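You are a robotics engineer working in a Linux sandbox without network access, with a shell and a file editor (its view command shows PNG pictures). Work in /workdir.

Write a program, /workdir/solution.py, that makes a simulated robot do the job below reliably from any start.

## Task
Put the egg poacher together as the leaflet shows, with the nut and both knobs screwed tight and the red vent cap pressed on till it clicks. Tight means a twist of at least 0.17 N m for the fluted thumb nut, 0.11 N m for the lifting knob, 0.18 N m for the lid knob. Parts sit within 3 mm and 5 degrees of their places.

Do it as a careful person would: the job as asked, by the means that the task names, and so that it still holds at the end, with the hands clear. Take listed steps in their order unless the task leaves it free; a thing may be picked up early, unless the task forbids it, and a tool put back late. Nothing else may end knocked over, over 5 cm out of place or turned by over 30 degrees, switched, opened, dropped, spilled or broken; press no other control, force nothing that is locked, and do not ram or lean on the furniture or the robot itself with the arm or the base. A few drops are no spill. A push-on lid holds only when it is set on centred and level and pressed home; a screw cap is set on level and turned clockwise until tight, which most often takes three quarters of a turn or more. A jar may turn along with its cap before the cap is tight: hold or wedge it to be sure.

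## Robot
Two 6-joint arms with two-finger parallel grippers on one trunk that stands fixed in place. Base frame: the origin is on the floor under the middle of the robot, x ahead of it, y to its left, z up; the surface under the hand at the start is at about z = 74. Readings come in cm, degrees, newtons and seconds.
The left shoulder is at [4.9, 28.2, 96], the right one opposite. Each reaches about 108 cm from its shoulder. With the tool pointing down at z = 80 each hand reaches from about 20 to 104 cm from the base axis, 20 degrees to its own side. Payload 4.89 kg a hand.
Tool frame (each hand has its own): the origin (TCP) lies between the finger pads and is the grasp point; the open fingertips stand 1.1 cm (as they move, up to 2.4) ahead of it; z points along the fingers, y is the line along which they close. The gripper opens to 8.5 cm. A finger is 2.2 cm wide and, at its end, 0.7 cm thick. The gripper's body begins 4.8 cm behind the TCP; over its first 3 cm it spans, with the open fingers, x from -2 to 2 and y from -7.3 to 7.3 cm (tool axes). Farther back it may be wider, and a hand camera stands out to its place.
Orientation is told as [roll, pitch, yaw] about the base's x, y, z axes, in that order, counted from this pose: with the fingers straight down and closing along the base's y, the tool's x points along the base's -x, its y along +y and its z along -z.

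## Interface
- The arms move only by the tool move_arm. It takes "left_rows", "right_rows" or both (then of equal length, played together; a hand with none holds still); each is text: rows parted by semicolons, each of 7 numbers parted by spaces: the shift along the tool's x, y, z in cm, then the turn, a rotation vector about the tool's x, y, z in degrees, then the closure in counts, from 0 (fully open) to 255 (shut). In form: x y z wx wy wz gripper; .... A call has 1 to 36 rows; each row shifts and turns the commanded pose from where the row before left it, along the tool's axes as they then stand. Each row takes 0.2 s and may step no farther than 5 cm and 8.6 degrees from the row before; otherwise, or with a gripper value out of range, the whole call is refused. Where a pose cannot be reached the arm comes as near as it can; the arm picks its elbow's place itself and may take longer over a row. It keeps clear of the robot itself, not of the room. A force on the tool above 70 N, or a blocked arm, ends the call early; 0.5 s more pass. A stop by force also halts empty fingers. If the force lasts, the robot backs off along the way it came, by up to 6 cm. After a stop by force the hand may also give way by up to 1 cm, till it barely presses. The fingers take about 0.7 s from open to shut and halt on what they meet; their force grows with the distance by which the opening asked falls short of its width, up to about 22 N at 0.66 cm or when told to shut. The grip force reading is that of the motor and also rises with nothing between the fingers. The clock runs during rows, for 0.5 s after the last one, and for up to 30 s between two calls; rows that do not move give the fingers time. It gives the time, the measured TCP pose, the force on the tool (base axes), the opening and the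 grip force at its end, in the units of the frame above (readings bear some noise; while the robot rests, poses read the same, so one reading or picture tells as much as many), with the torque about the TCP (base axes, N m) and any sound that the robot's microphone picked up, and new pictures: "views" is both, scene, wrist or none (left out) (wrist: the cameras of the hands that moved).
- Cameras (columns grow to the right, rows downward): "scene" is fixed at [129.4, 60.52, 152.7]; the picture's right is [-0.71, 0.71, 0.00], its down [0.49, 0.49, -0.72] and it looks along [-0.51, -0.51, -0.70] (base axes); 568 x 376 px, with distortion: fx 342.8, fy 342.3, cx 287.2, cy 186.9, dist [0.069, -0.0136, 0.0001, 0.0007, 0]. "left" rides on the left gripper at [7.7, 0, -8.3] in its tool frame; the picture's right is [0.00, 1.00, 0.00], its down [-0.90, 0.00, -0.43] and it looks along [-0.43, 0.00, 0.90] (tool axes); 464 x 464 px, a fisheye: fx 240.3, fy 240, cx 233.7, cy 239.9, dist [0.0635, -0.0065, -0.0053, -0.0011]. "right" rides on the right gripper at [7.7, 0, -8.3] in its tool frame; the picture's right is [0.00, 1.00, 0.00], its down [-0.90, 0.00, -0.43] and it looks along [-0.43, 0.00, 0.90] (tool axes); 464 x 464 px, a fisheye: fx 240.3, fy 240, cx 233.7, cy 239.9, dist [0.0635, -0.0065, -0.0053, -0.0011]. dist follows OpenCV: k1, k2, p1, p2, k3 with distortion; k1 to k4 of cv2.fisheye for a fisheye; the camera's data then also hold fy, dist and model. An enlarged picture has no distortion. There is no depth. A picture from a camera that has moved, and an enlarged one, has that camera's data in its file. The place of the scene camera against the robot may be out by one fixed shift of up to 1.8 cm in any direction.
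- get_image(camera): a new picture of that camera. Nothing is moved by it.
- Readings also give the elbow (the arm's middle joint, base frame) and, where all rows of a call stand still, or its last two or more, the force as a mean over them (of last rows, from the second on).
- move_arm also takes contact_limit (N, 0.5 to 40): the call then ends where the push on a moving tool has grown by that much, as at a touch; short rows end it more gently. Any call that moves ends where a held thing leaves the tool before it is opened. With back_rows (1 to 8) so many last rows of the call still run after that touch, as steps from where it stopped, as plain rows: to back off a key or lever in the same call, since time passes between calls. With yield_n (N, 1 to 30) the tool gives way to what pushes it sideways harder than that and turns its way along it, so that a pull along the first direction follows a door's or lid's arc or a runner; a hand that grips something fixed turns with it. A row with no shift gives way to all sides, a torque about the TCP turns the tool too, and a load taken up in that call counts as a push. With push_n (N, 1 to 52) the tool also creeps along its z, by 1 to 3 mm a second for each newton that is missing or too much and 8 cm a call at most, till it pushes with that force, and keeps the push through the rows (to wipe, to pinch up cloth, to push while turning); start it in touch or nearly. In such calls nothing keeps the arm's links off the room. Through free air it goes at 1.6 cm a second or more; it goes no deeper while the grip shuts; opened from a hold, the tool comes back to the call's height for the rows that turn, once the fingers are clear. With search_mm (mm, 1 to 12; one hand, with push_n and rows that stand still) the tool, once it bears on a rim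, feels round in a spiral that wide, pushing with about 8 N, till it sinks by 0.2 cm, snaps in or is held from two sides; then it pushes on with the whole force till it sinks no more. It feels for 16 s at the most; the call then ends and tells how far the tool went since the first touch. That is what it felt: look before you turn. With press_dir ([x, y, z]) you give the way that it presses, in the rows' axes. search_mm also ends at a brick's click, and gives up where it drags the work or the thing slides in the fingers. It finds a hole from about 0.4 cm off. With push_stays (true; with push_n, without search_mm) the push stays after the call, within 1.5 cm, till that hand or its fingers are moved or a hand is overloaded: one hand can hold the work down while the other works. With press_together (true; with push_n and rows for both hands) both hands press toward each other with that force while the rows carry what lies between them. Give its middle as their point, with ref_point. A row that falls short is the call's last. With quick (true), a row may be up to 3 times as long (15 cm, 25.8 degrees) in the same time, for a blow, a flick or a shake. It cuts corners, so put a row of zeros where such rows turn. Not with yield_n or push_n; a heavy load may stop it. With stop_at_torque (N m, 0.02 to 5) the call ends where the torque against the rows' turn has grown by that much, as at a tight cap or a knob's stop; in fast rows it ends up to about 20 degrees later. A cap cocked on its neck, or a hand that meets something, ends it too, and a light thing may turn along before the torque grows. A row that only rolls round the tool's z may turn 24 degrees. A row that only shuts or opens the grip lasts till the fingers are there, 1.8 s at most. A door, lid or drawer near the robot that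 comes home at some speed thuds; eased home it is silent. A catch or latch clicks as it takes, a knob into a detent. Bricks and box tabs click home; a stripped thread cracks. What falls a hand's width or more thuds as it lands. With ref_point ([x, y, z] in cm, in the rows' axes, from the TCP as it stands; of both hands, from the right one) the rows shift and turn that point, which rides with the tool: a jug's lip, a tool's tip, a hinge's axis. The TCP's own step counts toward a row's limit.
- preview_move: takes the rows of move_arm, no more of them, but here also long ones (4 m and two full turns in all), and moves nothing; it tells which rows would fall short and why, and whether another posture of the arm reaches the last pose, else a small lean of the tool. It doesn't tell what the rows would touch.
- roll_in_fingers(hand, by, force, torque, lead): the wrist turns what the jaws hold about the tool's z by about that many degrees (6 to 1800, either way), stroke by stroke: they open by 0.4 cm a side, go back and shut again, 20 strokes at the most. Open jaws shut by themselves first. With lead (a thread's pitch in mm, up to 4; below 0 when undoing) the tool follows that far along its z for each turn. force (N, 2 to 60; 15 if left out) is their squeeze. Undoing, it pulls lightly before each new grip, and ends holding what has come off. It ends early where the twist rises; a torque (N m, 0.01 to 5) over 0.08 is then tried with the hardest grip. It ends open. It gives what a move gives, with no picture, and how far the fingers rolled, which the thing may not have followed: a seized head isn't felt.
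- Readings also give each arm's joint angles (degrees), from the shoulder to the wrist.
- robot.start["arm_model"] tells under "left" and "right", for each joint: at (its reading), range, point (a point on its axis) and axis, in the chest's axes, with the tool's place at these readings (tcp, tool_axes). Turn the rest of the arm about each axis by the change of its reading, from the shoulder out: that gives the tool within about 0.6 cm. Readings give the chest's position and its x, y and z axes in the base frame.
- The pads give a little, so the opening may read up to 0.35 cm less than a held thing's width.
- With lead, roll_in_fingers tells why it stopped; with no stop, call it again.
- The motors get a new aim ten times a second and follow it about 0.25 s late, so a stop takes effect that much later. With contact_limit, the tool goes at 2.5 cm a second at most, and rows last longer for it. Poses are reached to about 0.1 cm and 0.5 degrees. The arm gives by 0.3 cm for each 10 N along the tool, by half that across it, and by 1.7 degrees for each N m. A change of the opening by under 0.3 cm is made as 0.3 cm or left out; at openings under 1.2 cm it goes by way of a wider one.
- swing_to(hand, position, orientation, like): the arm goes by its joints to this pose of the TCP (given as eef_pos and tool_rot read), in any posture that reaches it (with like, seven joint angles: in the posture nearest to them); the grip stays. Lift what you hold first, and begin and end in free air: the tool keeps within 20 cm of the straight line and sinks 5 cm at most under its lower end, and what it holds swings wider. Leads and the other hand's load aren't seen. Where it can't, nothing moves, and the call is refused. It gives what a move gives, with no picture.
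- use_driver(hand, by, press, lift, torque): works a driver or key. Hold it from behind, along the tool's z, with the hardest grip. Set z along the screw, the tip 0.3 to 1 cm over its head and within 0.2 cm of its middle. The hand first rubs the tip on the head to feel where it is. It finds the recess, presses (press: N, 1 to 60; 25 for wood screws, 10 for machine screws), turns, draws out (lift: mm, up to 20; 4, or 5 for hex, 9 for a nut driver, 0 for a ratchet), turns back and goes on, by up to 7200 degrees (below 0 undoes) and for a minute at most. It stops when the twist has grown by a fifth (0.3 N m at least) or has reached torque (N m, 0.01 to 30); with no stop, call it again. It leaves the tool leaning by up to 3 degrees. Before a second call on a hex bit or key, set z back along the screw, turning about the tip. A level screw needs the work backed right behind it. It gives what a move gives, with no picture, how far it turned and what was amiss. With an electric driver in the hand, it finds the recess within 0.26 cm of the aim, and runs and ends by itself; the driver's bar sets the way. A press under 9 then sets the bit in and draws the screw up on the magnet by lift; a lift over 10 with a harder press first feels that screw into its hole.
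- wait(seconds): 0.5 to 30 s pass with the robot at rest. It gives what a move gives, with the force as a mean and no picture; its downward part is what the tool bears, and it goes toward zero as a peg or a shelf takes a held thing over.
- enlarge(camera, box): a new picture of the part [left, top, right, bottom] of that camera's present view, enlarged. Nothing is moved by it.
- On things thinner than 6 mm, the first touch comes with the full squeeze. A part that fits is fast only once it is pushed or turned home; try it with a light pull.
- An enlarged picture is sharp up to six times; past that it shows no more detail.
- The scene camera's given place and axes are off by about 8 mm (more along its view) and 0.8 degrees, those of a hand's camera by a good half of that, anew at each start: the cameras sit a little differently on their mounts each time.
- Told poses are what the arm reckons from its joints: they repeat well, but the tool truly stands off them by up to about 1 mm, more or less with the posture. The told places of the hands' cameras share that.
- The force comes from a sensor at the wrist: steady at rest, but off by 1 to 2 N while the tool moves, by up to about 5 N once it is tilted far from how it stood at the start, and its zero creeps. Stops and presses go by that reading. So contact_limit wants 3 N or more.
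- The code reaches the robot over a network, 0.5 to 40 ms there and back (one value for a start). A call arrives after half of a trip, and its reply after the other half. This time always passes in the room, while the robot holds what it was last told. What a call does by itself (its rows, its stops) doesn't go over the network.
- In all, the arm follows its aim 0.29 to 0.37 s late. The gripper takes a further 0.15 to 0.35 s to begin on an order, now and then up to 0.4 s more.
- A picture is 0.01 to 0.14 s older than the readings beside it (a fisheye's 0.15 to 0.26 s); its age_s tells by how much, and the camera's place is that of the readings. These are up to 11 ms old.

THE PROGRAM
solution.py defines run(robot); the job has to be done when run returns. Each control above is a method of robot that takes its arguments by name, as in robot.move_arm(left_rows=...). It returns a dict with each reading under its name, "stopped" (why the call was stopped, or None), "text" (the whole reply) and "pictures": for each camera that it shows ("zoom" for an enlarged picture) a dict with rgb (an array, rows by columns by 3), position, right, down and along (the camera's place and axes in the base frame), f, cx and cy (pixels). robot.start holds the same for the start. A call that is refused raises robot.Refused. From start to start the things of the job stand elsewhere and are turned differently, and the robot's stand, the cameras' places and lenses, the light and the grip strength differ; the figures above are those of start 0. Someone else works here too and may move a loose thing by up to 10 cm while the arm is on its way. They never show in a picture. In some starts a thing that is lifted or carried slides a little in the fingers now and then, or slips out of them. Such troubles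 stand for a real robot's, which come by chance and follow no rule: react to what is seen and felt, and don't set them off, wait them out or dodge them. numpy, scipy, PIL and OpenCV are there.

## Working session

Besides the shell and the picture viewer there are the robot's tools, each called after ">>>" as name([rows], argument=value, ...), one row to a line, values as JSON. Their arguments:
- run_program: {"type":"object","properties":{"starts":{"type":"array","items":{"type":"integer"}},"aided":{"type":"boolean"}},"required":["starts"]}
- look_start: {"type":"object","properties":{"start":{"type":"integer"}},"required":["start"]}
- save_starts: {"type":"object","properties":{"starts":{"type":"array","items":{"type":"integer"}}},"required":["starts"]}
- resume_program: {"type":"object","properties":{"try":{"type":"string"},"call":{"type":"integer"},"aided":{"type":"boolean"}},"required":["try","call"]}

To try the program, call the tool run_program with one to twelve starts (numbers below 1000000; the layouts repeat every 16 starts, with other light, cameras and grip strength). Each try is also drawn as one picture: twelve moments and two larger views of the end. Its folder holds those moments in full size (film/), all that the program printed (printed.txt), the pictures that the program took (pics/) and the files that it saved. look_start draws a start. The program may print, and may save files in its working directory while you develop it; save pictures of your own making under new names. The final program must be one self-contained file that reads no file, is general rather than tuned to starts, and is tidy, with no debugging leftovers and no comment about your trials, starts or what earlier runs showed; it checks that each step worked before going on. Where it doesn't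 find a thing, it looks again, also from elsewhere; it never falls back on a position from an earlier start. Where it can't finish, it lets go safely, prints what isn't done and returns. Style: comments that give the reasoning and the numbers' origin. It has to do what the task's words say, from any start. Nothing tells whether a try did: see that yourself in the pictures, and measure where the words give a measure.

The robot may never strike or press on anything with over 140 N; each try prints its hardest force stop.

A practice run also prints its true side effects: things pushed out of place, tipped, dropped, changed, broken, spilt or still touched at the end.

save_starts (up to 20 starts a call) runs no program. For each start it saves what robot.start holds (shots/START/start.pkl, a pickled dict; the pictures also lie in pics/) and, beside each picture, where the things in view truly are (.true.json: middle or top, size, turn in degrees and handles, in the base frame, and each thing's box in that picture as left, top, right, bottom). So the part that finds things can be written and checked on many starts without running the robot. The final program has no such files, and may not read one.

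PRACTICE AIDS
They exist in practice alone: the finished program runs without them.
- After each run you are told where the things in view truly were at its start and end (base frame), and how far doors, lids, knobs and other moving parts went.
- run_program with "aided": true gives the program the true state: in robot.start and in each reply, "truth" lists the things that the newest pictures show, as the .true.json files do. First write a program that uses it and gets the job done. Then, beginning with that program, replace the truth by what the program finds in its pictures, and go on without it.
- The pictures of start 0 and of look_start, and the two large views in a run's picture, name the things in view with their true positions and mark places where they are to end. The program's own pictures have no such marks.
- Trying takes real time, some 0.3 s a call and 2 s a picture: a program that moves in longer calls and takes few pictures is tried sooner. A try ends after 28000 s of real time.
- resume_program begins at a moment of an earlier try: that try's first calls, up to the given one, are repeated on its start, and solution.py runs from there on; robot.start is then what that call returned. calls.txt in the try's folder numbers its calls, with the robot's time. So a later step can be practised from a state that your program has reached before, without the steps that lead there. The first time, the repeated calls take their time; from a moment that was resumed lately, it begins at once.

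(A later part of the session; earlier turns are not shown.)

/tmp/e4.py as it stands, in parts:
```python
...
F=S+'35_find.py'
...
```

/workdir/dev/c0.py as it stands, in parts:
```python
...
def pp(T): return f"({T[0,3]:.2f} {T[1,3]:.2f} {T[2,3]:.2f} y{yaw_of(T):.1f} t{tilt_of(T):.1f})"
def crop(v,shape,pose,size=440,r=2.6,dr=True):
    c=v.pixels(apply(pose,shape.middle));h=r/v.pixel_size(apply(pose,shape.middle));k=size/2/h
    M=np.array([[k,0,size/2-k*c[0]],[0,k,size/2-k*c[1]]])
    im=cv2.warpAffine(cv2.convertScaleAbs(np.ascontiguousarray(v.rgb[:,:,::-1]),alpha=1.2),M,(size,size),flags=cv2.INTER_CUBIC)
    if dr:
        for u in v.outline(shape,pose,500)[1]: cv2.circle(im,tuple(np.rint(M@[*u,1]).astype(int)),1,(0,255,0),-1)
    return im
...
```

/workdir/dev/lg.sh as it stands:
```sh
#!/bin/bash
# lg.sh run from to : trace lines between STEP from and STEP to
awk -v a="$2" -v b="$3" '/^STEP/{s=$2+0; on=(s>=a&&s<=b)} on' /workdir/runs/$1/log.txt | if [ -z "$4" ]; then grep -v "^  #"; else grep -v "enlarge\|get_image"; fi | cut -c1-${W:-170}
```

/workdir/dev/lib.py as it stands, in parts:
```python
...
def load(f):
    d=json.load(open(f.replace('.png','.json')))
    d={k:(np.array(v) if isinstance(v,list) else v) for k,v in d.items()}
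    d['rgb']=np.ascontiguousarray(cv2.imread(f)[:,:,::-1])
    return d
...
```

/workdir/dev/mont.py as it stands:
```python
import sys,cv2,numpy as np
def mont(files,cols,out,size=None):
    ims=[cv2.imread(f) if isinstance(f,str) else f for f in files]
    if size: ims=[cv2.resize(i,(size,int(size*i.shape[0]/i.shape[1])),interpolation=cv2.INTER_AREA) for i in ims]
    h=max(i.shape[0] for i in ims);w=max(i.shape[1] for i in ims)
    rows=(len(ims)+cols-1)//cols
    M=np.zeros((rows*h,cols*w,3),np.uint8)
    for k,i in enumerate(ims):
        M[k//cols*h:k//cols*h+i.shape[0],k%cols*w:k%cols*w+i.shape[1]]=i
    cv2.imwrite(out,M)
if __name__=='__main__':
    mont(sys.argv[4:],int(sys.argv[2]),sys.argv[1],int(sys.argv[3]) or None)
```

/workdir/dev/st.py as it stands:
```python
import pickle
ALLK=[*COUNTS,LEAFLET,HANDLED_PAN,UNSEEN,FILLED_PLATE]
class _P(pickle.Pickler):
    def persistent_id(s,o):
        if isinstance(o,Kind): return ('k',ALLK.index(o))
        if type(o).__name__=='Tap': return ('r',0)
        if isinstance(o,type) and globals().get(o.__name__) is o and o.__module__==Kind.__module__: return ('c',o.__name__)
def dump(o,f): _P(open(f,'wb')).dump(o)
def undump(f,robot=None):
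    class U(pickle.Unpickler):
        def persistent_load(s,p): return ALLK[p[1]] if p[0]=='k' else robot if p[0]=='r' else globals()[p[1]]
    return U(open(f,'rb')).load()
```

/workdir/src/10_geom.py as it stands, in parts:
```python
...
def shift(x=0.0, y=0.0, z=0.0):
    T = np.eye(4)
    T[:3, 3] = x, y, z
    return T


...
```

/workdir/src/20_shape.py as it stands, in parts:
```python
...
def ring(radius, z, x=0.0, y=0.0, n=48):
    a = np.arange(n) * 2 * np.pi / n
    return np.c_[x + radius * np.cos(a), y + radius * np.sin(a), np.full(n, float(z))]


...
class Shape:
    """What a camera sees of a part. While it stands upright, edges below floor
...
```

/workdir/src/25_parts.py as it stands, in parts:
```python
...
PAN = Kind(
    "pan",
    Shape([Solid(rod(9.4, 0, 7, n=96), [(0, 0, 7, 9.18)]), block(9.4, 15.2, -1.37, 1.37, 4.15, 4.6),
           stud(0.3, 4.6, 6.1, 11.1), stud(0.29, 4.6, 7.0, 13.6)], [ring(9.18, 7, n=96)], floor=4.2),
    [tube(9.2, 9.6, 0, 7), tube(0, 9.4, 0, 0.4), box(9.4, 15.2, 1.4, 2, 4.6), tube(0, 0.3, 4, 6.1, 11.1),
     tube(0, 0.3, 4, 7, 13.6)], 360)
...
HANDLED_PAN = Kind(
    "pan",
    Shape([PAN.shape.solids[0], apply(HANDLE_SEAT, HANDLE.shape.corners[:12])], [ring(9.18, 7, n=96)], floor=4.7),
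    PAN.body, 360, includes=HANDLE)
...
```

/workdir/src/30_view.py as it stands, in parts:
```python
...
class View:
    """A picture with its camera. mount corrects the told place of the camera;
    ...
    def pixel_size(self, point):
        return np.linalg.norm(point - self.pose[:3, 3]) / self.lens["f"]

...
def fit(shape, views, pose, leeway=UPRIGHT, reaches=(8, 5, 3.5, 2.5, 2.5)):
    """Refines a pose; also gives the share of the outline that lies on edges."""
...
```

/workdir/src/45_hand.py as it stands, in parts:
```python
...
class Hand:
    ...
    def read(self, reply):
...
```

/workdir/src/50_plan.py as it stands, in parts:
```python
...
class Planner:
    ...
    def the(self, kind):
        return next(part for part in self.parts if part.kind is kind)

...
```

View /workdir/pics/m.png

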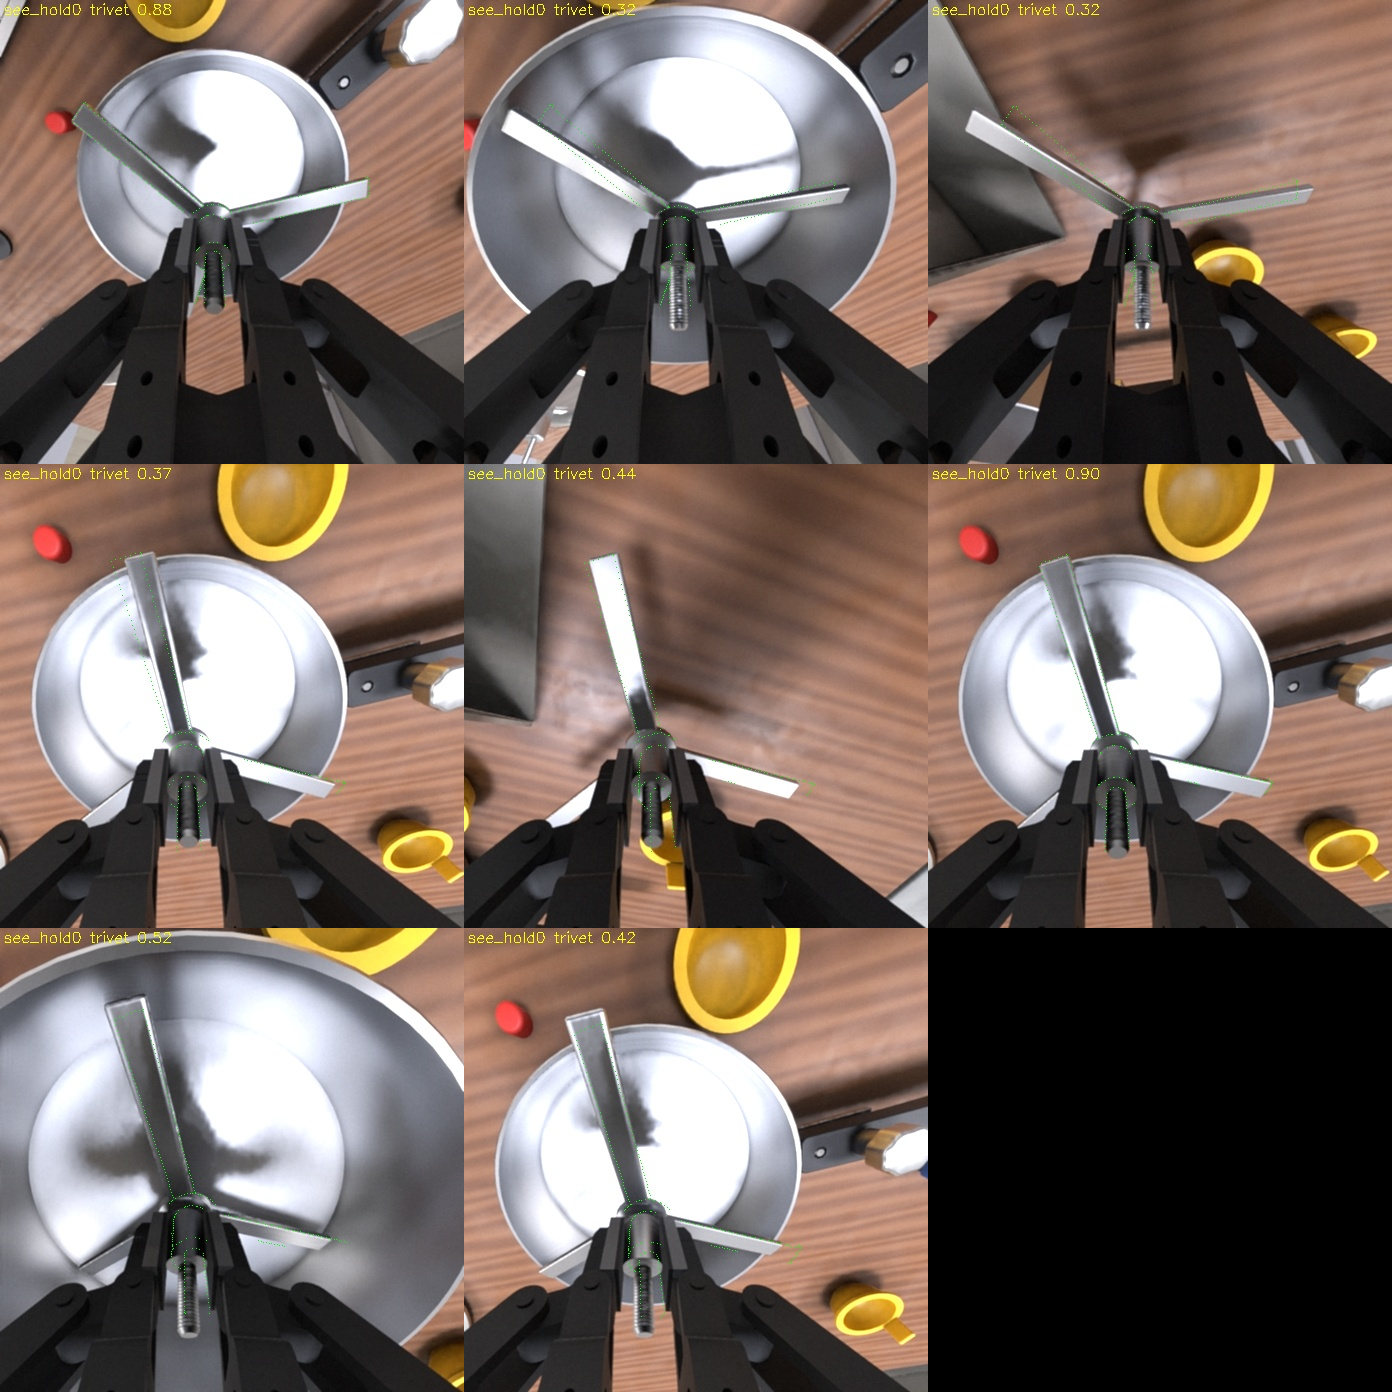

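```bash
cd /workdir; R=runs/026_start37; ls $R/film; cat $R/printed.txt | head -30; ls $R | grep "ov_.*\(insert\|inspect\)" | tr '\n' ' '; python3 dev/mont.py pics/m.png 3 464 $R/ov_350_inspect0.jpg $R/ov_361_insert0.jpg $R/ov_503_insert0.jpg $R/ov_51[6-9]_inspect0.jpg  $R/ov_52?_inspect0.jpg
```

```text
00_0s.png
01_83s.png
02_233s.png
03_491s.png
04_941s.png
05_1301s.png
06_1804s.png
07_2488s.png
08_3418s.png
09_4000s.png
10_4680s.png
11_5441s.png
Trying again, since the handle was not gripped.
Trying again, since the handle was not gripped.
Trying again, since the handle was not gripped.
Trying again, since the pan is not where it was.
Trying again, since the trivet has slid in the fingers.
Trying again, since the trivet has slid in the fingers.
Trying again, since the trivet has slid in the fingers.
Trying again, since the trivet is not in its place.
Trying again, since the trivet was not found again.
Trying again, since no way was found to move the trivet.
Trying again, since no way was found to move the trivet.
Trying again, since no way was found to move the trivet.
Trying again, since no way was found to move the trivet.
Trying again, since the trivet was not found again.
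Trying again, since the trivet was not found again.
Trying again, since no way was found to move the trivet.
Trying again, since no way was found to move the trivet.
Stopped, since the trivet could not be fitted. Not done: trivet, plate, lifting knob, cup, cup, cup, cup, lid, finger guard, lid knob, vent cap
ov_180_insert0.jpg ov_180_insert1.jpg ov_229_insert0.jpg ov_229_insert1.jpg ov_238_inspect0.jpg ov_239_inspect0.jpg ov_264_insert0.jpg ov_350_inspect0.jpg ov_351_inspect0.jpg ov_361_insert0.jpg ov_432_insert0.jpg ov_440_insert0.jpg ov_448_insert0.jpg ov_456_insert0.jpg ov_464_insert0.jpg ov_503_insert0.jpg ov_511_insert0.jpg ov_519_inspect0.jpg ov_520_inspect0.jpg 
```

View /workdir/pics/m.png

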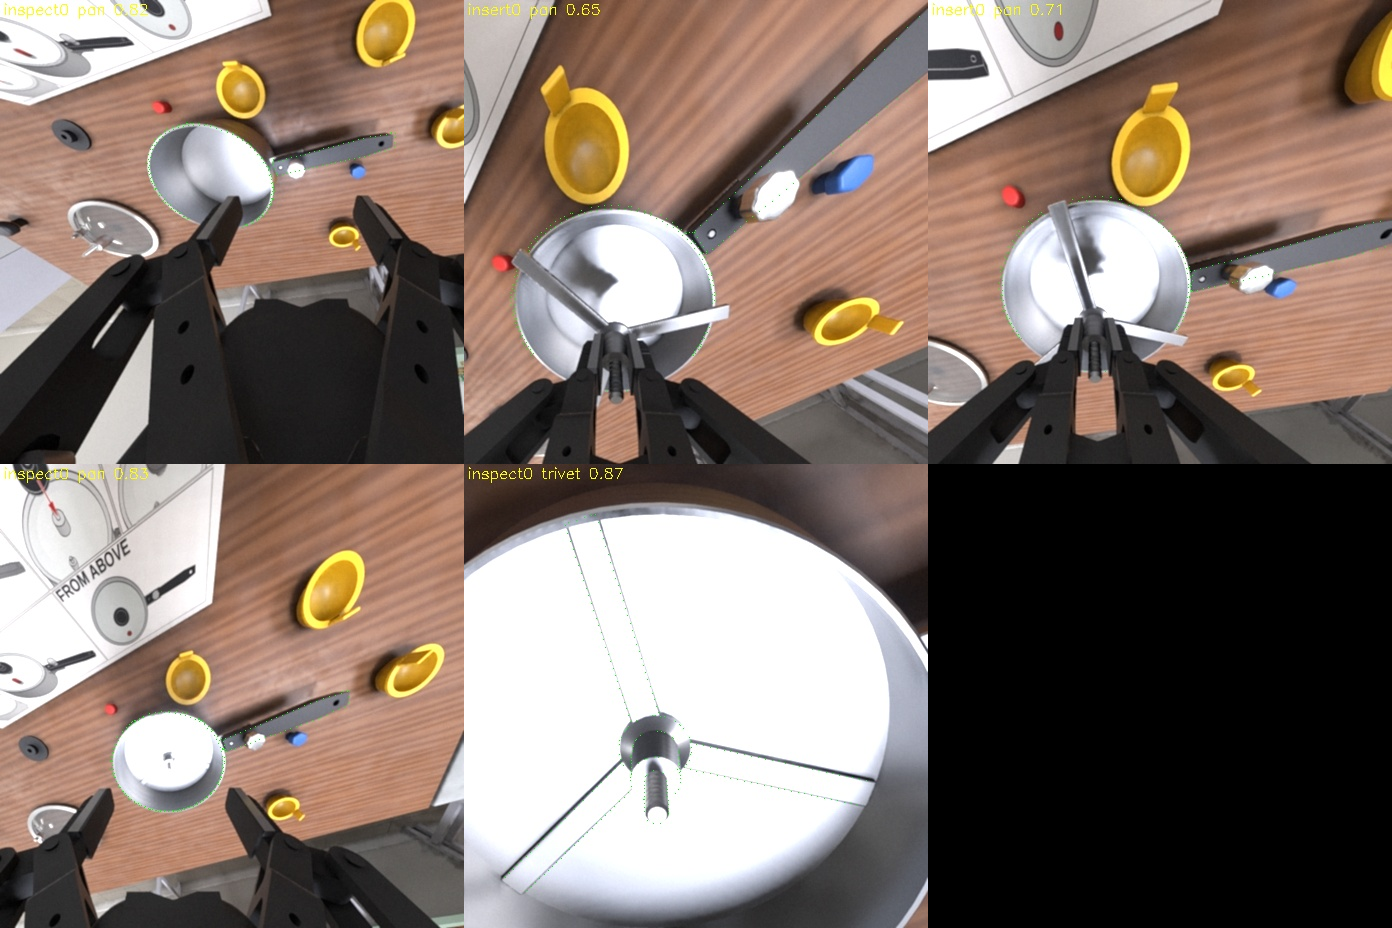

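```bash
cd /workdir; cat dev/c0.py; cat dev/c4.py | head -40; ls runs/026_start37/pics | sed -n 1,10p; ls runs/026_start37/state* | tr '\n' ' '
```

```text
exec(open('/workdir/dev/lib.py').read())
exec(open('/workdir/dev/st.py').read())
import time
def pp(T): return f"({T[0,3]:.2f} {T[1,3]:.2f} {T[2,3]:.2f} y{yaw_of(T):.1f} t{tilt_of(T):.1f})"
def crop(v,shape,pose,size=440,r=2.6,dr=True):
    c=v.pixels(apply(pose,shape.middle));h=r/v.pixel_size(apply(pose,shape.middle));k=size/2/h
    M=np.array([[k,0,size/2-k*c[0]],[0,k,size/2-k*c[1]]])
    im=cv2.warpAffine(cv2.convertScaleAbs(np.ascontiguousarray(v.rgb[:,:,::-1]),alpha=1.2),M,(size,size),flags=cv2.INTER_CUBIC)
    if dr:
        for u in v.outline(shape,pose,500)[1]: cv2.circle(im,tuple(np.rint(M@[*u,1]).astype(int)),1,(0,255,0),-1)
    return im
def wides(name=None):
    for f in sorted(glob.glob('/workdir/runs/*/wide_*.pkl'),key=lambda f:(f.split('/')[-2],int(f.split('_')[-1][:-4]))):
        W,view,part,last,tr=undump(f)
        if name in (None,part.kind.name) and tr and tr[0][0][2]>70: yield f[14:],W,view,part,last,tr
exec(open('/workdir/dev/c0.py').read())
import re,pickle
def P(s):
    v=re.match(r'\((\S+) (\S+) (\S+) y(\S+) t',s);return level(*map(float,v.groups()))
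def cases(run):
    files=sorted(glob.glob(run+'/pics/*.png'));files=[f for f in files if not os.path.basename(f).startswith('000')]
    states=sorted(int(f.split('_')[-1][:-4]) for f in glob.glob(run+'/state_*.pkl'));pics=[];k=0
    for l in open(run+'/log.txt'):
        if l.startswith('  #'):
            n=int(l.split()[0][1:])
            if ' enlarge ' in l or ' get_image ' in l: pics.append(files[k]);k+=1;cam=re.search(r"'camera': '(\w+)'",l)[1]
            elif ' op' in l: op=float(re.search(r' op(\S+)',l)[1])
        if l.startswith('see see_hold'): m=re.match(r'see see_hold (.*?) (\(.*?\))',l);held=m[1],P(m[2])
        if l.startswith('see insert'):
            m=re.match(r'see insert (.*?) (\(.*?\)) moved \[(.*)\] share (.*)',l)
            W=undump(f'{run}/state_{max(s for s in states if s<n)}.pkl');h=[h for h in W.hands if h.name==cam][0]
            base=[p for p in W.parts if p.kind.name==m[1]][0];part=[p for p in W.parts if p.kind.name==held[0] and p.loose][0]
            part.pose=held[1];pose=P(m[2]);before=pose@inv(nudge(np.array(m[3].split(),float)));base.move(before)
            vs=[View(load(f),h.mount) for f in pics[-2:]];h.pose=vs[0].told@inv(h.camera);h.opening=op;h.part=None
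            for v in vs: v.blinds=h.blinds()
            it=iter(vs);h.close_up=lambda *a:next(it)
            vs=W.views_of(h,base,1.0,np.zeros(3))
            for v in vs: v.rgb=v.rgb
            yield f'{run[-7:]}#{n}',part.kind,base.look,vs,before,pose,float(m[4])
if __name__=='__main__':
    out=[c for r in sorted(glob.glob('/workdir/runs/025_*')) for c in cases(r) if c[1] is not LID]
    dump(out,'/workdir/dev/ins.pkl');print(len(out))
000_left.json
000_left.png
000_right.json
000_right.png
000_scene.json
000_scene.png
004_left.json
004_left.png
005_zoom.json
005_zoom.png
runs/026_start37/state_102.pkl runs/026_start37/state_1083.pkl runs/026_start37/state_1095.pkl runs/026_start37/state_125.pkl runs/026_start37/state_1266.pkl runs/026_start37/state_1303.pkl runs/026_start37/state_149.pkl runs/026_start37/state_1613.pkl runs/026_start37/state_180.pkl runs/026_start37/state_1886.pkl runs/026_start37/state_2044.pkl runs/026_start37/state_236.pkl runs/026_start37/state_239.pkl runs/026_start37/state_348.pkl runs/026_start37/state_351.pkl runs/026_start37/state_368.pkl runs/026_start37/state_400.pkl runs/026_start37/state_471.pkl runs/026_start37/state_517.pkl runs/026_start37/state_520.pkl runs/026_start37/state_80.pkl runs/026_start37/state_871.pkl 
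```

```bash
cd /workdir; cat > dev/d1.py <<'EOF'
exec(open('/workdir/dev/c0.py').read())
import re
def pics_of(run):
    files=sorted(glob.glob(run+'/pics/*.png'));files=[f for f in files if not os.path.basename(f).startswith('000')]
    out={};k=0
    for l in open(run+'/log.txt'):
        if l.startswith('  #') and (' enlarge ' in l or ' get_image ' in l):
            out[int(l.split()[0][1:])]=files[k];k+=1
    return out
if __name__=='__main__':
    run='/workdir/runs/026_start37';F=pics_of(run)
    W=undump(run+'/state_517.pkl');h=W.hands[0];pan=W.the(PAN)
    print(pp(pan.pose))
    BOWL=Shape([PAN.shape.solids[0]],[ring(9.18,7,n=96)],floor=4.7)
    ims=[]
    for n in (510,511,519,520):
        v=View(load(F[n]),h.mount);print(n,F[n],v.lens['f'],1/v.pixel_size(pan.middle))
        for shape in (HANDLED_PAN.shape,BOWL):
          for dx in (-.3,0,.3,.6):
            p,s=fit(shape,[v],shift(dx)@pan.pose);print('  ',dx,pp(p),round(s,2))
        ims.append(crop(v,HANDLED_PAN.shape,pan.pose,600,20))
    cv2.imwrite('/workdir/pics/m.png',np.vstack([np.hstack(ims[:2]),np.hstack(ims[2:])]))
EOF
cd dev; python3 d1.py
```

```text
(77.25 9.80 73.98 y88.7 t0.0)
510 /workdir/runs/026_start37/pics/1254_zoom.png 493.2 7.018055531447004
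   -0.3 (76.95 9.80 73.98 y88.7 t0.0) 0.0
   0 (77.25 9.80 73.98 y88.7 t0.0) 0.0
   0.3 (77.55 9.80 73.98 y88.7 t0.0) 0.0
   0.6 (77.85 9.80 73.98 y88.7 t0.0) 0.0
   -0.3 (76.95 9.80 73.98 y88.7 t0.0) 0.0
   0 (77.25 9.80 73.98 y88.7 t0.0) 0.0
   0.3 (77.55 9.80 73.98 y88.7 t0.0) 0.0
   0.6 (77.85 9.80 73.98 y88.7 t0.0) 0.0
511 /workdir/runs/026_start37/pics/1256_zoom.png 530.4 8.254938326020536
   -0.3 (76.95 9.80 73.98 y88.7 t0.0) 0.0
   0 (77.25 9.80 73.98 y88.7 t0.0) 0.0
   0.3 (77.55 9.80 73.98 y88.7 t0.0) 0.0
   0.6 (77.85 9.80 73.98 y88.7 t0.0) 0.0
   -0.3 (76.95 9.80 73.98 y88.7 t0.0) 0.0
   0 (77.25 9.80 73.98 y88.7 t0.0) 0.0
   0.3 (77.55 9.80 73.98 y88.7 t0.0) 0.0
   0.6 (77.85 9.80 73.98 y88.7 t0.0) 0.0
519 /workdir/runs/026_start37/pics/1259_zoom.png 763.4 13.630057278908364
   -0.3 (76.95 9.80 73.98 y88.7 t0.0) 0.0
   0 (77.25 9.80 73.98 y88.7 t0.0) 0.0
   0.3 (77.55 9.80 73.98 y88.7 t0.0) 0.0
   0.6 (77.85 9.80 73.98 y88.7 t0.0) 0.0
   -0.3 (76.95 9.80 73.98 y88.7 t0.0) 0.0
   0 (77.25 9.80 73.98 y88.7 t0.0) 0.0
   0.3 (77.55 9.80 73.98 y88.7 t0.0) 0.0
   0.6 (77.85 9.80 73.98 y88.7 t0.0) 0.0
520 /workdir/runs/026_start37/pics/125_zoom.png 482.3 19.101093690001225
   -0.3 (76.86 9.97 73.98 y88.7 t0.0) 0.2
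   0 (77.06 9.82 73.98 y89.1 t0.0) 0.2
   0.3 (77.46 9.62 73.98 y89.1 t0.0) 0.14
   0.6 (78.00 9.97 73.98 y88.7 t0.0) 0.11
   -0.3 (76.81 10.03 73.98 y88.9 t0.0) 0.19
   0 (77.06 9.82 73.98 y88.3 t0.0) 0.2
   0.3 (77.46 9.62 73.98 y88.9 t0.0) 0.14
   0.6 (78.03 9.97 73.98 y88.7 t0.0) 0.12
```

View /workdir/pics/m.png

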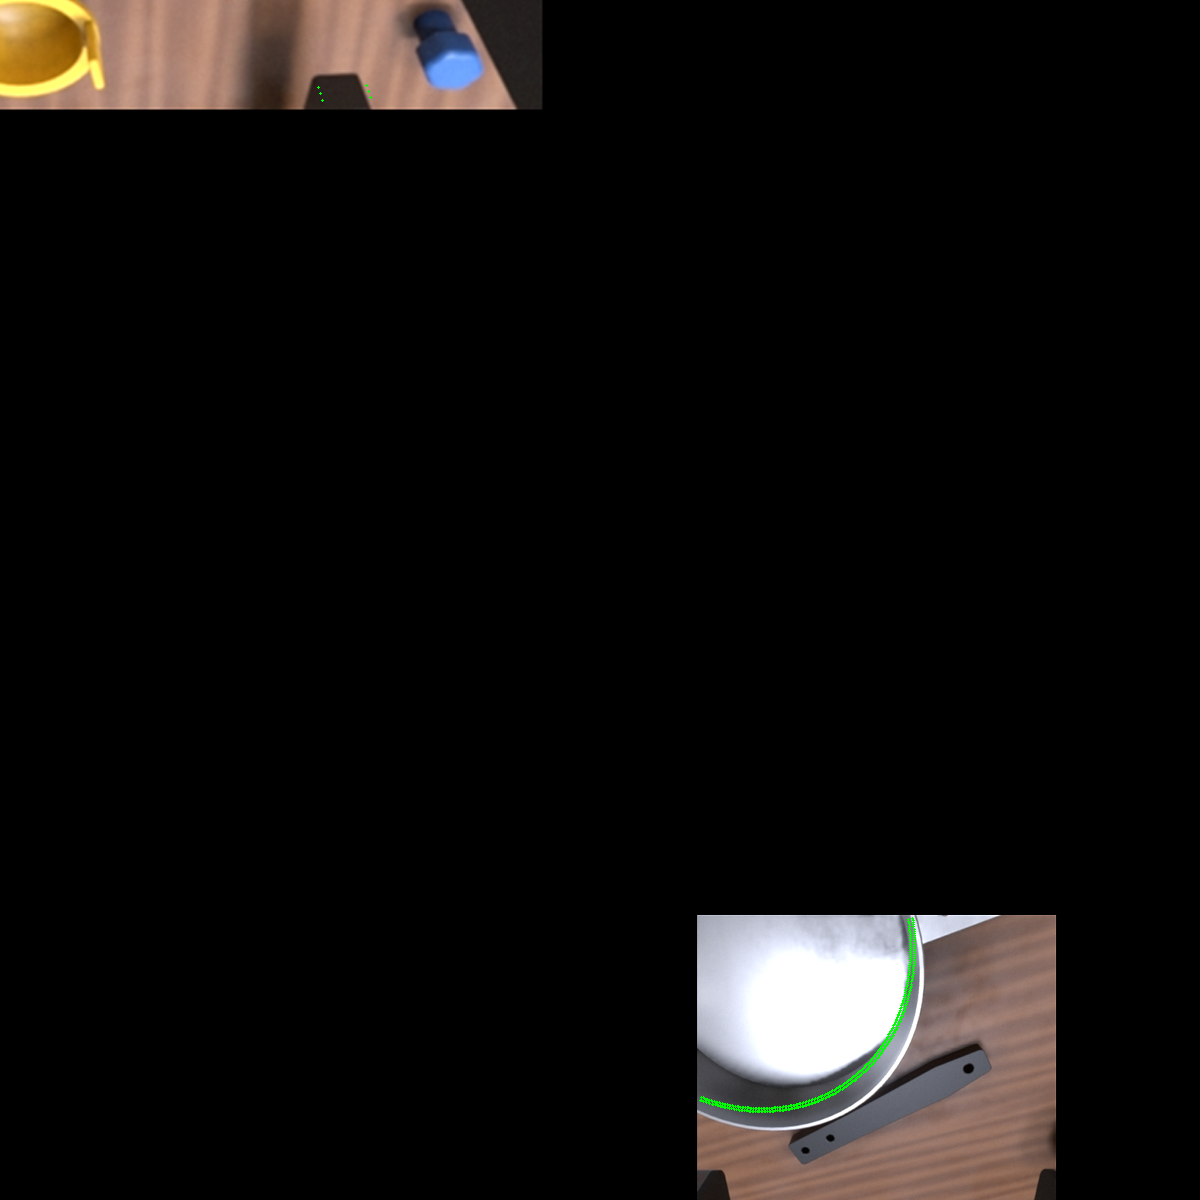

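```bash
cd /workdir; python3 - <<'EOF'
s=open('/workdir/dev/d1.py').read()
s=s.replace("files=sorted(glob.glob(run+'/pics/*.png'));","files=sorted(glob.glob(run+'/pics/*.png'),key=lambda f:int(os.path.basename(f).split('_')[0]));")
open('/workdir/dev/d1.py','w').write(s)
EOF
cd dev; python3 d1.py
```

```text
(77.25 9.80 73.98 y88.7 t0.0)
510 /workdir/runs/026_start37/pics/560_zoom.png 233.9 13.391621054145872
   -0.3 (77.27 9.82 73.98 y90.7 t0.0) 0.49
   0 (77.27 9.81 73.98 y88.6 t0.0) 0.54
   0.3 (77.51 9.74 73.98 y89.7 t0.0) 0.54
   0.6 (77.61 9.82 73.98 y87.3 t0.0) 0.52
   -0.3 (77.27 9.82 73.98 y88.6 t0.0) 0.51
   0 (77.27 9.82 73.98 y88.7 t0.0) 0.51
   0.3 (77.55 9.76 73.98 y87.1 t0.0) 0.56
   0.6 (77.60 9.82 73.98 y88.2 t0.0) 0.56
511 /workdir/runs/026_start37/pics/561_zoom.png 140.8 8.06163643348283
   -0.3 (77.25 9.80 73.98 y88.7 t0.0) 0.65
   0 (77.25 9.80 73.98 y88.8 t0.0) 0.65
   0.3 (77.43 9.69 73.98 y89.4 t0.0) 0.69
   0.6 (77.51 9.76 73.98 y89.6 t0.0) 0.7
   -0.3 (77.25 9.80 73.98 y88.7 t0.0) 0.59
   0 (77.25 9.80 73.98 y88.8 t0.0) 0.58
   0.3 (77.52 9.77 73.98 y88.7 t0.0) 0.7
   0.6 (77.55 9.80 73.98 y88.6 t0.0) 0.68
519 /workdir/runs/026_start37/pics/569_zoom.png 138.4 5.279664815583089
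   -0.3 (77.19 9.67 73.98 y88.8 t0.0) 0.83
   0 (77.19 9.67 73.98 y88.8 t0.0) 0.83
   0.3 (77.19 9.67 73.98 y88.8 t0.0) 0.83
   0.6 (77.19 9.67 73.98 y88.8 t0.0) 0.83
   -0.3 (77.19 9.69 73.98 y88.9 t0.0) 0.82
   0 (77.19 9.68 73.98 y88.9 t0.0) 0.82
   0.3 (77.19 9.68 73.98 y88.9 t0.0) 0.82
   0.6 (77.20 9.68 73.98 y88.8 t0.0) 0.82
520 /workdir/runs/026_start37/pics/570_zoom.png 744.5 28.40108118222701
   -0.3 (76.98 9.68 73.98 y88.9 t0.0) 0.21
   0 (77.22 9.70 73.98 y89.1 t0.0) 0.44
   0.3 (77.53 9.80 73.98 y90.0 t0.0) 0.83
   0.6 (77.76 9.92 73.98 y89.0 t0.0) 0.39
   -0.3 (76.99 9.68 73.98 y89.5 t0.0) 0.19
   0 (77.22 9.71 73.98 y88.5 t0.0) 0.45
   0.3 (77.53 9.80 73.98 y90.0 t0.0) 0.83
   0.6 (77.76 9.91 73.98 y87.6 t0.0) 0.41
```

View /workdir/pics/m.png

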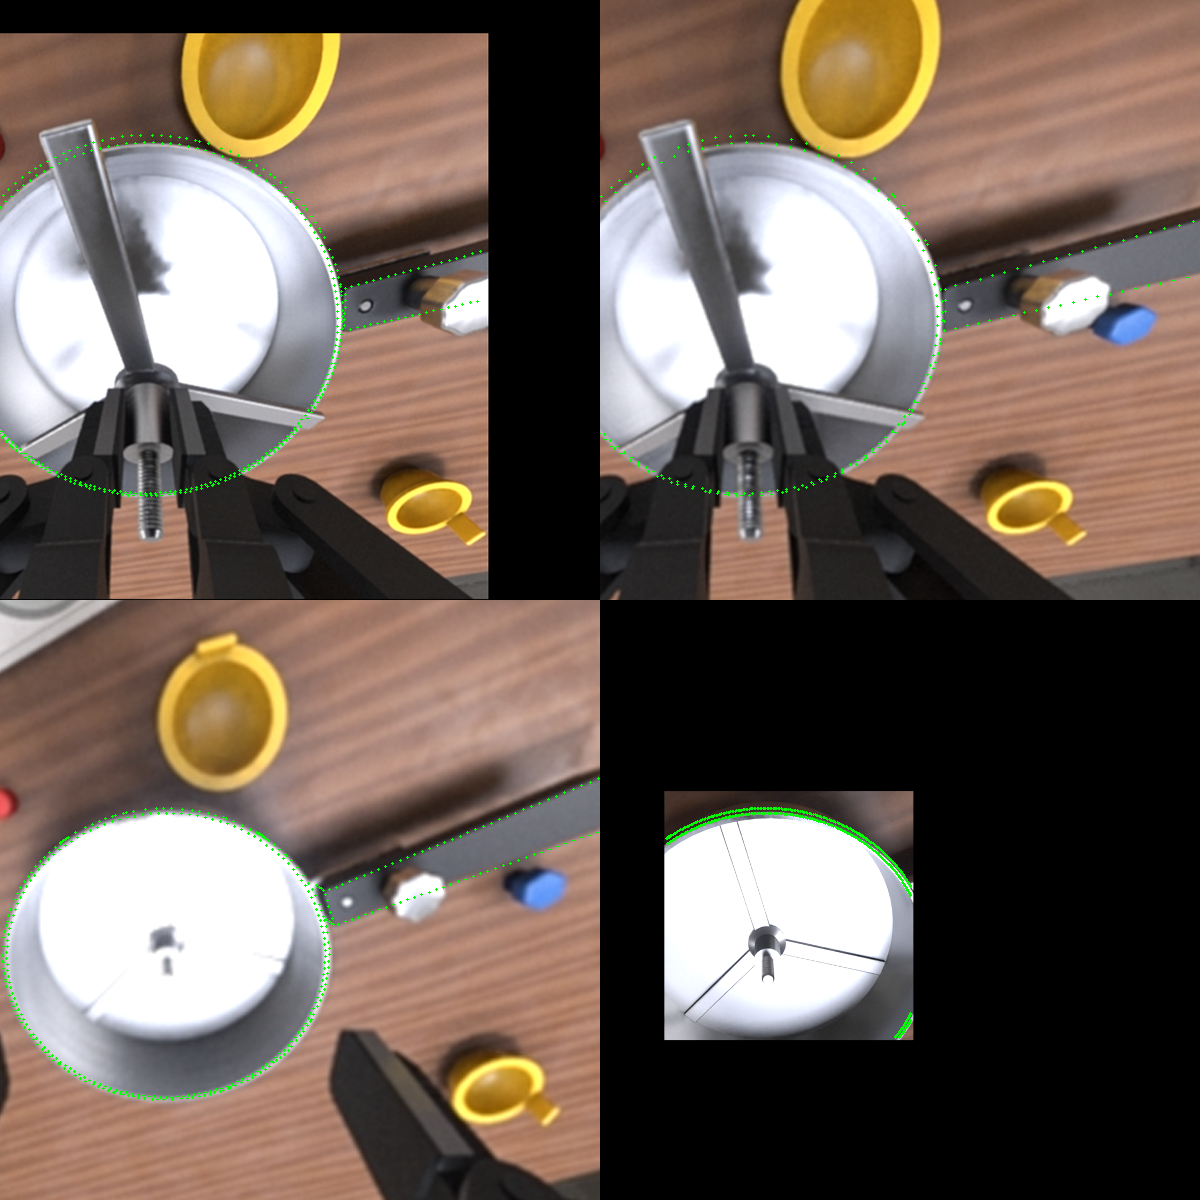

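```bash
cd /workdir; W=200 dev/lg.sh 026_start44 0 0 | grep -v "^    ev\|^hint" | head -70; grep -n -B12 -A6 "not gripped" runs/026_start46/log.txt | cut -c1-220
```

```text
STEP 0 handle call 71 t 94.3
TAKE handle (97.01 19.14 73.92 y-166.1 t0.0) left lean 6 cost 0.2 width 2.45 fits True
see seize handle (97.02 19.03 73.92 y-166.2 t0.0) moved [0.01 0.10 0.00 0.00 0.00 -0.09] share 0.90
see seize handle (96.94 19.07 73.92 y-165.6 t0.0) moved [0.07 -0.06 0.00 0.00 0.00 0.64] share 0.94
hold vs grip [0.15 0.02 0.02 0.04 -0.40 0.55] bias [-0.01 0.00 0.07 0.01 0.37 0.07] (23s)
see see_hold handle (69.11 6.01 83.13 y90.1 t0.4) moved [0.04 -0.00 0.05 -0.01 0.17 -0.08] share 0.78
slid 0.07 hold vs grip [0.20 0.03 0.06 0.05 -0.57 0.47] (1s)
see insert pan (74.16 -4.93 73.92 y90.3 t0.0) moved [0.26 -0.13 0.00 0.00 0.00 0.34] share 0.69
LOWERED handle left 2.32 push 0.1 (5s)
see see_hold handle (74.14 6.03 80.94 y90.6 t0.5) moved [-0.14 0.00 0.03 -0.01 0.10 -0.08] share 0.76
slid 0.14 hold vs grip [0.07 0.03 0.07 0.05 -0.67 0.39] (1s)
see see_hold handle (69.09 6.21 83.14 y90.0 t0.7) moved [-0.02 -0.00 0.10 -0.00 0.39 -0.07] share 0.80
slid 0.11 hold vs grip [0.06 0.04 0.13 0.05 -1.06 0.31] (1s)
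see insert pan (74.18 -4.94 73.92 y90.3 t0.0) moved [-0.02 -0.02 0.00 0.00 0.00 0.05] share 0.66
LOWERED handle left 2.25 push 0.3 (6s)
see see_hold handle (74.15 6.09 80.90 y90.8 t0.7) moved [-0.02 -0.00 0.05 -0.01 0.19 -0.11] share 0.86
slid 0.06 hold vs grip [0.04 0.05 0.16 0.05 -1.25 0.20] (1s)
see see_hold handle (69.13 6.20 83.16 y90.2 t0.4) moved [0.01 0.01 0.05 -0.01 0.16 -0.07] share 0.80
slid 0.06 hold vs grip [0.05 0.05 0.20 0.05 -1.40 0.13] (1s)
see insert pan (74.21 -4.89 73.92 y90.2 t0.0) moved [0.05 -0.04 0.00 0.00 0.00 -0.14] share 0.61
LOWERED handle left 2.60 push 1.9 (5s)
see see_hold handle (74.27 6.19 81.21 y90.1 t0.4) moved [-0.03 0.00 0.01 -0.01 0.05 -0.09] share 0.87
slid 0.04 hold vs grip [0.02 0.06 0.21 0.05 -1.45 0.04] (1s)
see see_hold handle (69.12 6.14 83.18 y90.0 t0.6) moved [0.02 0.00 0.03 -0.00 0.08 -0.05] share 0.77
slid 0.04 hold vs grip [0.05 0.06 0.23 0.05 -1.54 -0.00] (1s)
see insert pan (74.19 -4.89 73.92 y90.2 t0.0) moved [0.00 0.02 0.00 0.00 0.00 -0.01] share 0.68
LOWERED handle left 2.66 push 0.5 (5s)
see see_hold handle (74.11 6.22 81.25 y90.4 t0.4) moved [0.03 0.00 -0.01 -0.01 -0.00 -0.06] share 0.88
slid 0.03 hold vs grip [0.07 0.06 0.23 0.05 -1.54 -0.07] (1s)
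see see_hold handle (69.13 6.16 83.08 y90.4 t0.4) moved [-0.01 0.00 -0.00 -0.00 -0.03 -0.00] share 0.81
slid 0.01 hold vs grip [0.07 0.06 0.23 0.05 -1.50 -0.07] (1s)
see insert pan (74.16 -4.88 73.92 y90.2 t0.0) moved [0.01 0.03 0.00 0.00 0.00 0.02] share 0.68
LOWERED handle left 2.64 push 1.6 (5s)
see see_hold handle (74.14 6.28 81.26 y90.4 t0.5) moved [-0.02 0.00 0.02 -0.01 0.06 -0.07] share 0.87
slid 0.03 hold vs grip [0.04 0.06 0.24 0.05 -1.56 -0.13] (1s)
see see_hold handle (69.03 6.17 83.12 y90.3 t0.2) moved [-0.00 0.01 -0.00 -0.00 -0.03 -0.02] share 0.84
slid 0.01 hold vs grip [0.04 0.05 0.24 0.05 -1.53 -0.15] (1s)
see insert pan (74.18 -4.91 73.92 y90.2 t0.0) moved [-0.03 -0.02 0.00 0.00 0.00 -0.00] share 0.67
LOWERED handle left 0.25 push 1.3 (12s)
see see_hold handle (74.13 6.06 78.87 y90.3 t0.8) moved [-0.01 0.01 0.02 0.00 0.14 0.02] share 0.76
slid 0.03 hold vs grip [0.04 0.04 0.26 0.05 -1.67 -0.13] (1s)
TROUBLE in insert : the handle does not go in
STAND 1 takes, cost 1.6 (82.80 19.83 76.82 y90.3 t10.0) (0s)
PUT handle (82.80 19.83 76.82 y90.3 t10.0) left lean 14
see see_hold handle (82.74 21.12 81.82 y90.4 t10.4) moved [0.00 -0.01 0.07 -0.01 0.30 -0.07] share 0.72
slid 0.08 hold vs grip [0.05 0.06 0.30 0.05 -1.97 -0.20] (1s)
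LOWERED handle left -0.58 push 2.4 (10s)
FIND handle
CLUES [82.8 27.6 74.7]2.5:0.60 [79.2 60.3 74.7]2.5:0.45 [92.4 60.6 74.7]2.5:0.43 [70.5 22.8 74.7]2.5:0.33 [74.2 -4.9 75.1]9.0:0.20 [74.2 -4.9 78.7]9.0:0.20 [74.2 -4.9 81.7]9.0:0.20 [82.7 27.6 74.7]8.0
EXAMINE (82.42 19.92 74.47 y88.8 t8.7)
see examine handle (82.77 19.82 73.92 y90.6 t0.0) moved [-0.01 0.02 0.00 0.00 0.00 -0.10] share 0.92
EXAMINED True (82.77 19.82 73.92 y90.6 t0.0) fallen False (20s)
FOUND (82.77 19.82 73.92 y90.6 t0.0) (34s)
STEP 0 handle call 159 t 248.4
TAKE handle (82.77 19.82 73.92 y90.6 t0.0) left lean 0 cost 0.0 width 2.45 fits True
see seize handle (82.74 19.94 73.92 y90.6 t0.0) moved [0.12 0.02 0.00 0.00 0.00 -0.00] share 0.93
see seize handle (82.75 19.97 73.92 y90.3 t0.0) moved [0.03 -0.01 0.00 0.00 0.00 -0.36] share 0.84
hold vs grip [0.02 0.04 -0.01 -0.00 -0.20 -0.34] bias [-0.02 -0.00 0.08 -0.00 0.32 -0.06] (20s)
see see_hold handle (69.21 6.09 83.12 y90.1 t0.7) moved [0.00 -0.01 0.06 -0.00 0.27 -0.08] share 0.74
slid 0.06 hold vs grip [0.03 0.06 0.03 -0.00 -0.47 -0.42] (1s)
see insert pan (74.20 -4.87 73.92 y90.2 t0.0) moved [0.04 -0.02 0.00 0.00 0.00 -0.04] share 0.71
LOWERED handle left 2.37 push 1.5 (6s)
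see see_hold handle (74.20 6.17 81.03 y90.2 t0.7) moved [-0.02 0.01 0.05 -0.00 0.31 0.00] share 0.85
slid 0.06 hold vs grip [0.03 0.05 0.05 -0.00 -0.78 -0.42] (1s)
see see_hold handle (69.13 6.16 83.14 y90.2 t0.2) moved [-0.01 -0.01 -0.03 0.00 -0.12 -0.02] share 0.80
slid 0.04 hold vs grip [0.01 0.07 0.03 -0.00 -0.66 -0.44] (1s)
see insert pan (74.20 -4.88 73.92 y90.2 t0.0) moved [-0.01 -0.01 0.00 0.00 0.00 0.02] share 0.72
LOWERED handle left 0.02 push 1.1 (11s)
see see_hold handle (74.13 6.18 78.72 y90.0 t1.1) moved [0.00 0.01 0.09 -0.00 0.49 -0.09] share 0.84
slid 0.10 hold vs grip [0.03 0.07 0.08 -0.01 -1.15 -0.54] (1s)
330-STEP 4 lifting knob call 236 t 429.7
331-TAKE lifting knob (61.10 23.53 73.93 y-3.9 t0.0) left lean 0 cost 0.0 width 2.5 fits True
332-  #237 t435.0 move_arm21  r p[47.83 -57.94 112.09] r[0.0 0.0 -0.1] F[-0.1 0.3 0.3] T[-0.06 -0.01 0.0] op8.51 
333-  #238 t439.7 move_arm20  l p[61.09 23.54 82.21] r[0.0 0.2 -4.1] F[-0.9 1.3 1.2] T[-0.17 -0.13 -0.01] op4.16 
334-  #239 t439.7 enlarge {'camera': 'left', 'box': [175, 186, 291, 302]}  
335-see seize lifting knob (61.03 23.57 73.93 y-3.4 t0.0) moved [-0.08 0.03 0.00 0.00 0.00 0.53] share 0.95
336-    ev (61.03 23.57 73.93 y-3.4 t0.0) 243 0.95
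337-  #240 t441.2 move_arm3  l p[60.98 23.5 81.15] r[0.0 0.2 -3.6] F[-0.8 1.4 1.1] T[-0.18 -0.11 0.01] op4.16 
338-  #241 t443.6 move_arm9 {'contact_limit': 6.0} l p[61.06 23.55 77.25] r[0.0 0.2 -3.6] F[-0.1 1.5 1.1] T[-0.19 -0.04 0.0] op4.16 
339-  #242 t445.9 move_arm5  l p[61.05 23.55 77.25] r[0.0 0.2 -3.1] F[-0.4 1.3 1.0] T[-0.17 -0.08 0.0] op0.0 
340-  #243 t448.1 move_arm5  l p[61.05 23.55 77.25] r[0.0 0.2 -3.1] F[-0.7 1.2 0.8] T[-0.15 -0.11 0.0] op4.09 
341-  #244 t450.2 move_arm7  l p[60.97 23.55 82.13] r[0.0 0.1 -3.1] F[-0.1 1.3 -0.3] T[-0.17 -0.03 0.0] op4.12 
342:TROUBLE in take : the lifting knob was not gripped
343-FIND lifting knob
344-  #245 t453.1 move_arm11  l p[55.18 25.54 95.74] r[-0.2 -0.2 -18.4] F[-0.4 0.8 0.9] T[-0.11 -0.06 0.0] op8.51 
345-  #246 t453.1 get_image {'camera': 'left'}  
346-CLUES [52.6 22.4 75.2]2.5:0.60 (0s)
347-  #247 t453.1 enlarge {'camera': 'left', 'box': [150, 129, 255, 234]}  
348-hint (53.40 21.75 74.17 y-5.6 t32.0) 1.49 (1s)
```

```bash
cd /workdir; grep "see .* pan\|^STEP\|ADJUST" runs/026_start40/log.txt | cut -c1-130; grep -n "EXAMINED True\|STAND\|TROUBLE" runs/026_start37/log.txt | sed -n 20,50p | cut -c1-150
```

```text
STEP 0 handle call 77 t 115.6
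see insert pan (56.36 15.23 73.99 y87.8 t0.0) moved [0.34 -0.50 0.00 0.00 0.00 1.11] share 0.75
see inspect pan (56.20 15.31 73.99 y86.8 t0.0) moved [0.07 0.17 0.00 0.00 0.00 -1.06] share 0.70
STEP 1 nut call 98 t 166.4
see insert pan (56.24 15.21 73.99 y87.0 t0.0) moved [-0.10 -0.05 0.00 0.00 0.00 0.22] share 0.76
see inspect pan (55.49 14.62 73.99 y84.2 t0.0) moved [-0.63 0.72 0.00 0.00 0.00 -2.76] share 0.82
STEP 2 trivet call 217 t 396.9
see insert pan (55.40 14.47 73.99 y84.1 t0.0) moved [-0.15 0.07 0.00 0.00 0.00 -0.09] share 0.84
see inspect pan (55.14 14.39 73.99 y83.6 t0.0) moved [-0.11 0.25 0.00 0.00 0.00 -0.48] share 0.91
ADJUST
see inspect pan (55.11 14.38 73.99 y83.6 t0.0) moved [-0.00 0.02 0.00 0.00 0.00 0.00] share 0.92
ADJUST
see inspect pan (54.82 14.44 73.99 y82.9 t0.0) moved [0.02 0.30 0.00 0.00 0.00 -0.73] share 0.92
STEP 3 plate call 261 t 477.7
see inspect pan (55.00 14.53 73.99 y83.2 t0.0) moved [0.11 -0.17 0.00 0.00 0.00 0.29] share 0.73
STEP 4 lifting knob call 282 t 511.9
see inspect pan (55.05 14.52 73.99 y83.2 t0.0) moved [-0.00 -0.05 0.00 0.00 0.00 0.01] share 0.73
ADJUST
see inspect pan (55.04 14.52 73.99 y83.2 t0.0) moved [0.00 0.00 0.00 0.00 0.00 -0.01] share 0.70
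STEP 5 cup call 380 t 695.5
STEP 5 cup call 393 t 723.5
see inspect pan (54.97 14.50 73.99 y83.0 t0.0) moved [-0.03 0.08 0.00 0.00 0.00 -0.21] share 0.67
STEP 6 cup call 414 t 773.8
see inspect pan (55.08 14.42 73.99 y83.3 t0.0) moved [-0.07 -0.12 0.00 0.00 0.00 0.25] share 0.77
STEP 7 cup call 435 t 813.4
see inspect pan (54.99 14.45 73.99 y83.1 t0.0) moved [0.02 0.09 0.00 0.00 0.00 -0.17] share 0.81
STEP 8 cup call 456 t 848.2
see inspect pan (55.08 14.51 73.99 y83.3 t0.0) moved [0.07 -0.09 0.00 0.00 0.00 0.26] share 0.89
STEP 9 lid call 493 t 933.6
see insert pan (54.99 14.35 73.99 y83.4 t0.0) moved [-0.17 0.08 0.00 0.00 0.00 0.08] share 0.89
STEP 10 finger guard call 512 t 974.8
STEP 11 lid knob call 532 t 1013.1
ADJUST
STEP 12 vent cap call 596 t 1152.9
1370:TROUBLE in examine : no camera can be brought there
1658:TROUBLE in find_again : the trivet was not found again
1903:TROUBLE in examine : no camera can be brought there
2113:TROUBLE in examine : no camera can be brought there
2128:EXAMINED True (114.95 45.02 79.06 y60.9 t47.0) fallen True (13s)
2130:TROUBLE in stand : no way was found to move the trivet
2144:TROUBLE in examine : no camera can be brought there
2159:EXAMINED True (114.86 48.40 79.06 y69.2 t46.5) fallen True (13s)
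2161:TROUBLE in stand : no way was found to move the trivet
2191:TROUBLE in examine : no camera can be brought there
2193:TROUBLE in examine : no camera can be brought there
2218:TROUBLE in examine : no camera can be brought there
2220:TROUBLE in examine : no camera can be brought there
2233:TROUBLE in examine : no camera can be brought there
2235:TROUBLE in examine : no camera can be brought there
2526:TROUBLE in examine : no camera can be brought there
2541:EXAMINED True (113.88 46.12 80.04 y124.4 t46.4) fallen True (12s)
2543:TROUBLE in stand : no way was found to move the trivet
2574:TROUBLE in examine : no camera can be brought there
2629:EXAMINED True (114.51 40.63 79.67 y-10.3 t47.7) fallen True (14s)
2631:TROUBLE in stand : no way was found to move the trivet
2661:TROUBLE in examine : no camera can be brought there
2663:TROUBLE in examine : no camera can be brought there
2674:TROUBLE in examine : no camera can be brought there
2676:TROUBLE in examine : no camera can be brought there
2678:TROUBLE in examine : no camera can be brought there
2691:TROUBLE in examine : no camera can be brought there
2693:TROUBLE in examine : no camera can be brought there
2695:TROUBLE in examine : no camera can be brought there
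3035:TROUBLE in examine : no camera can be brought there
3037:TROUBLE in examine : no camera can be brought there
```

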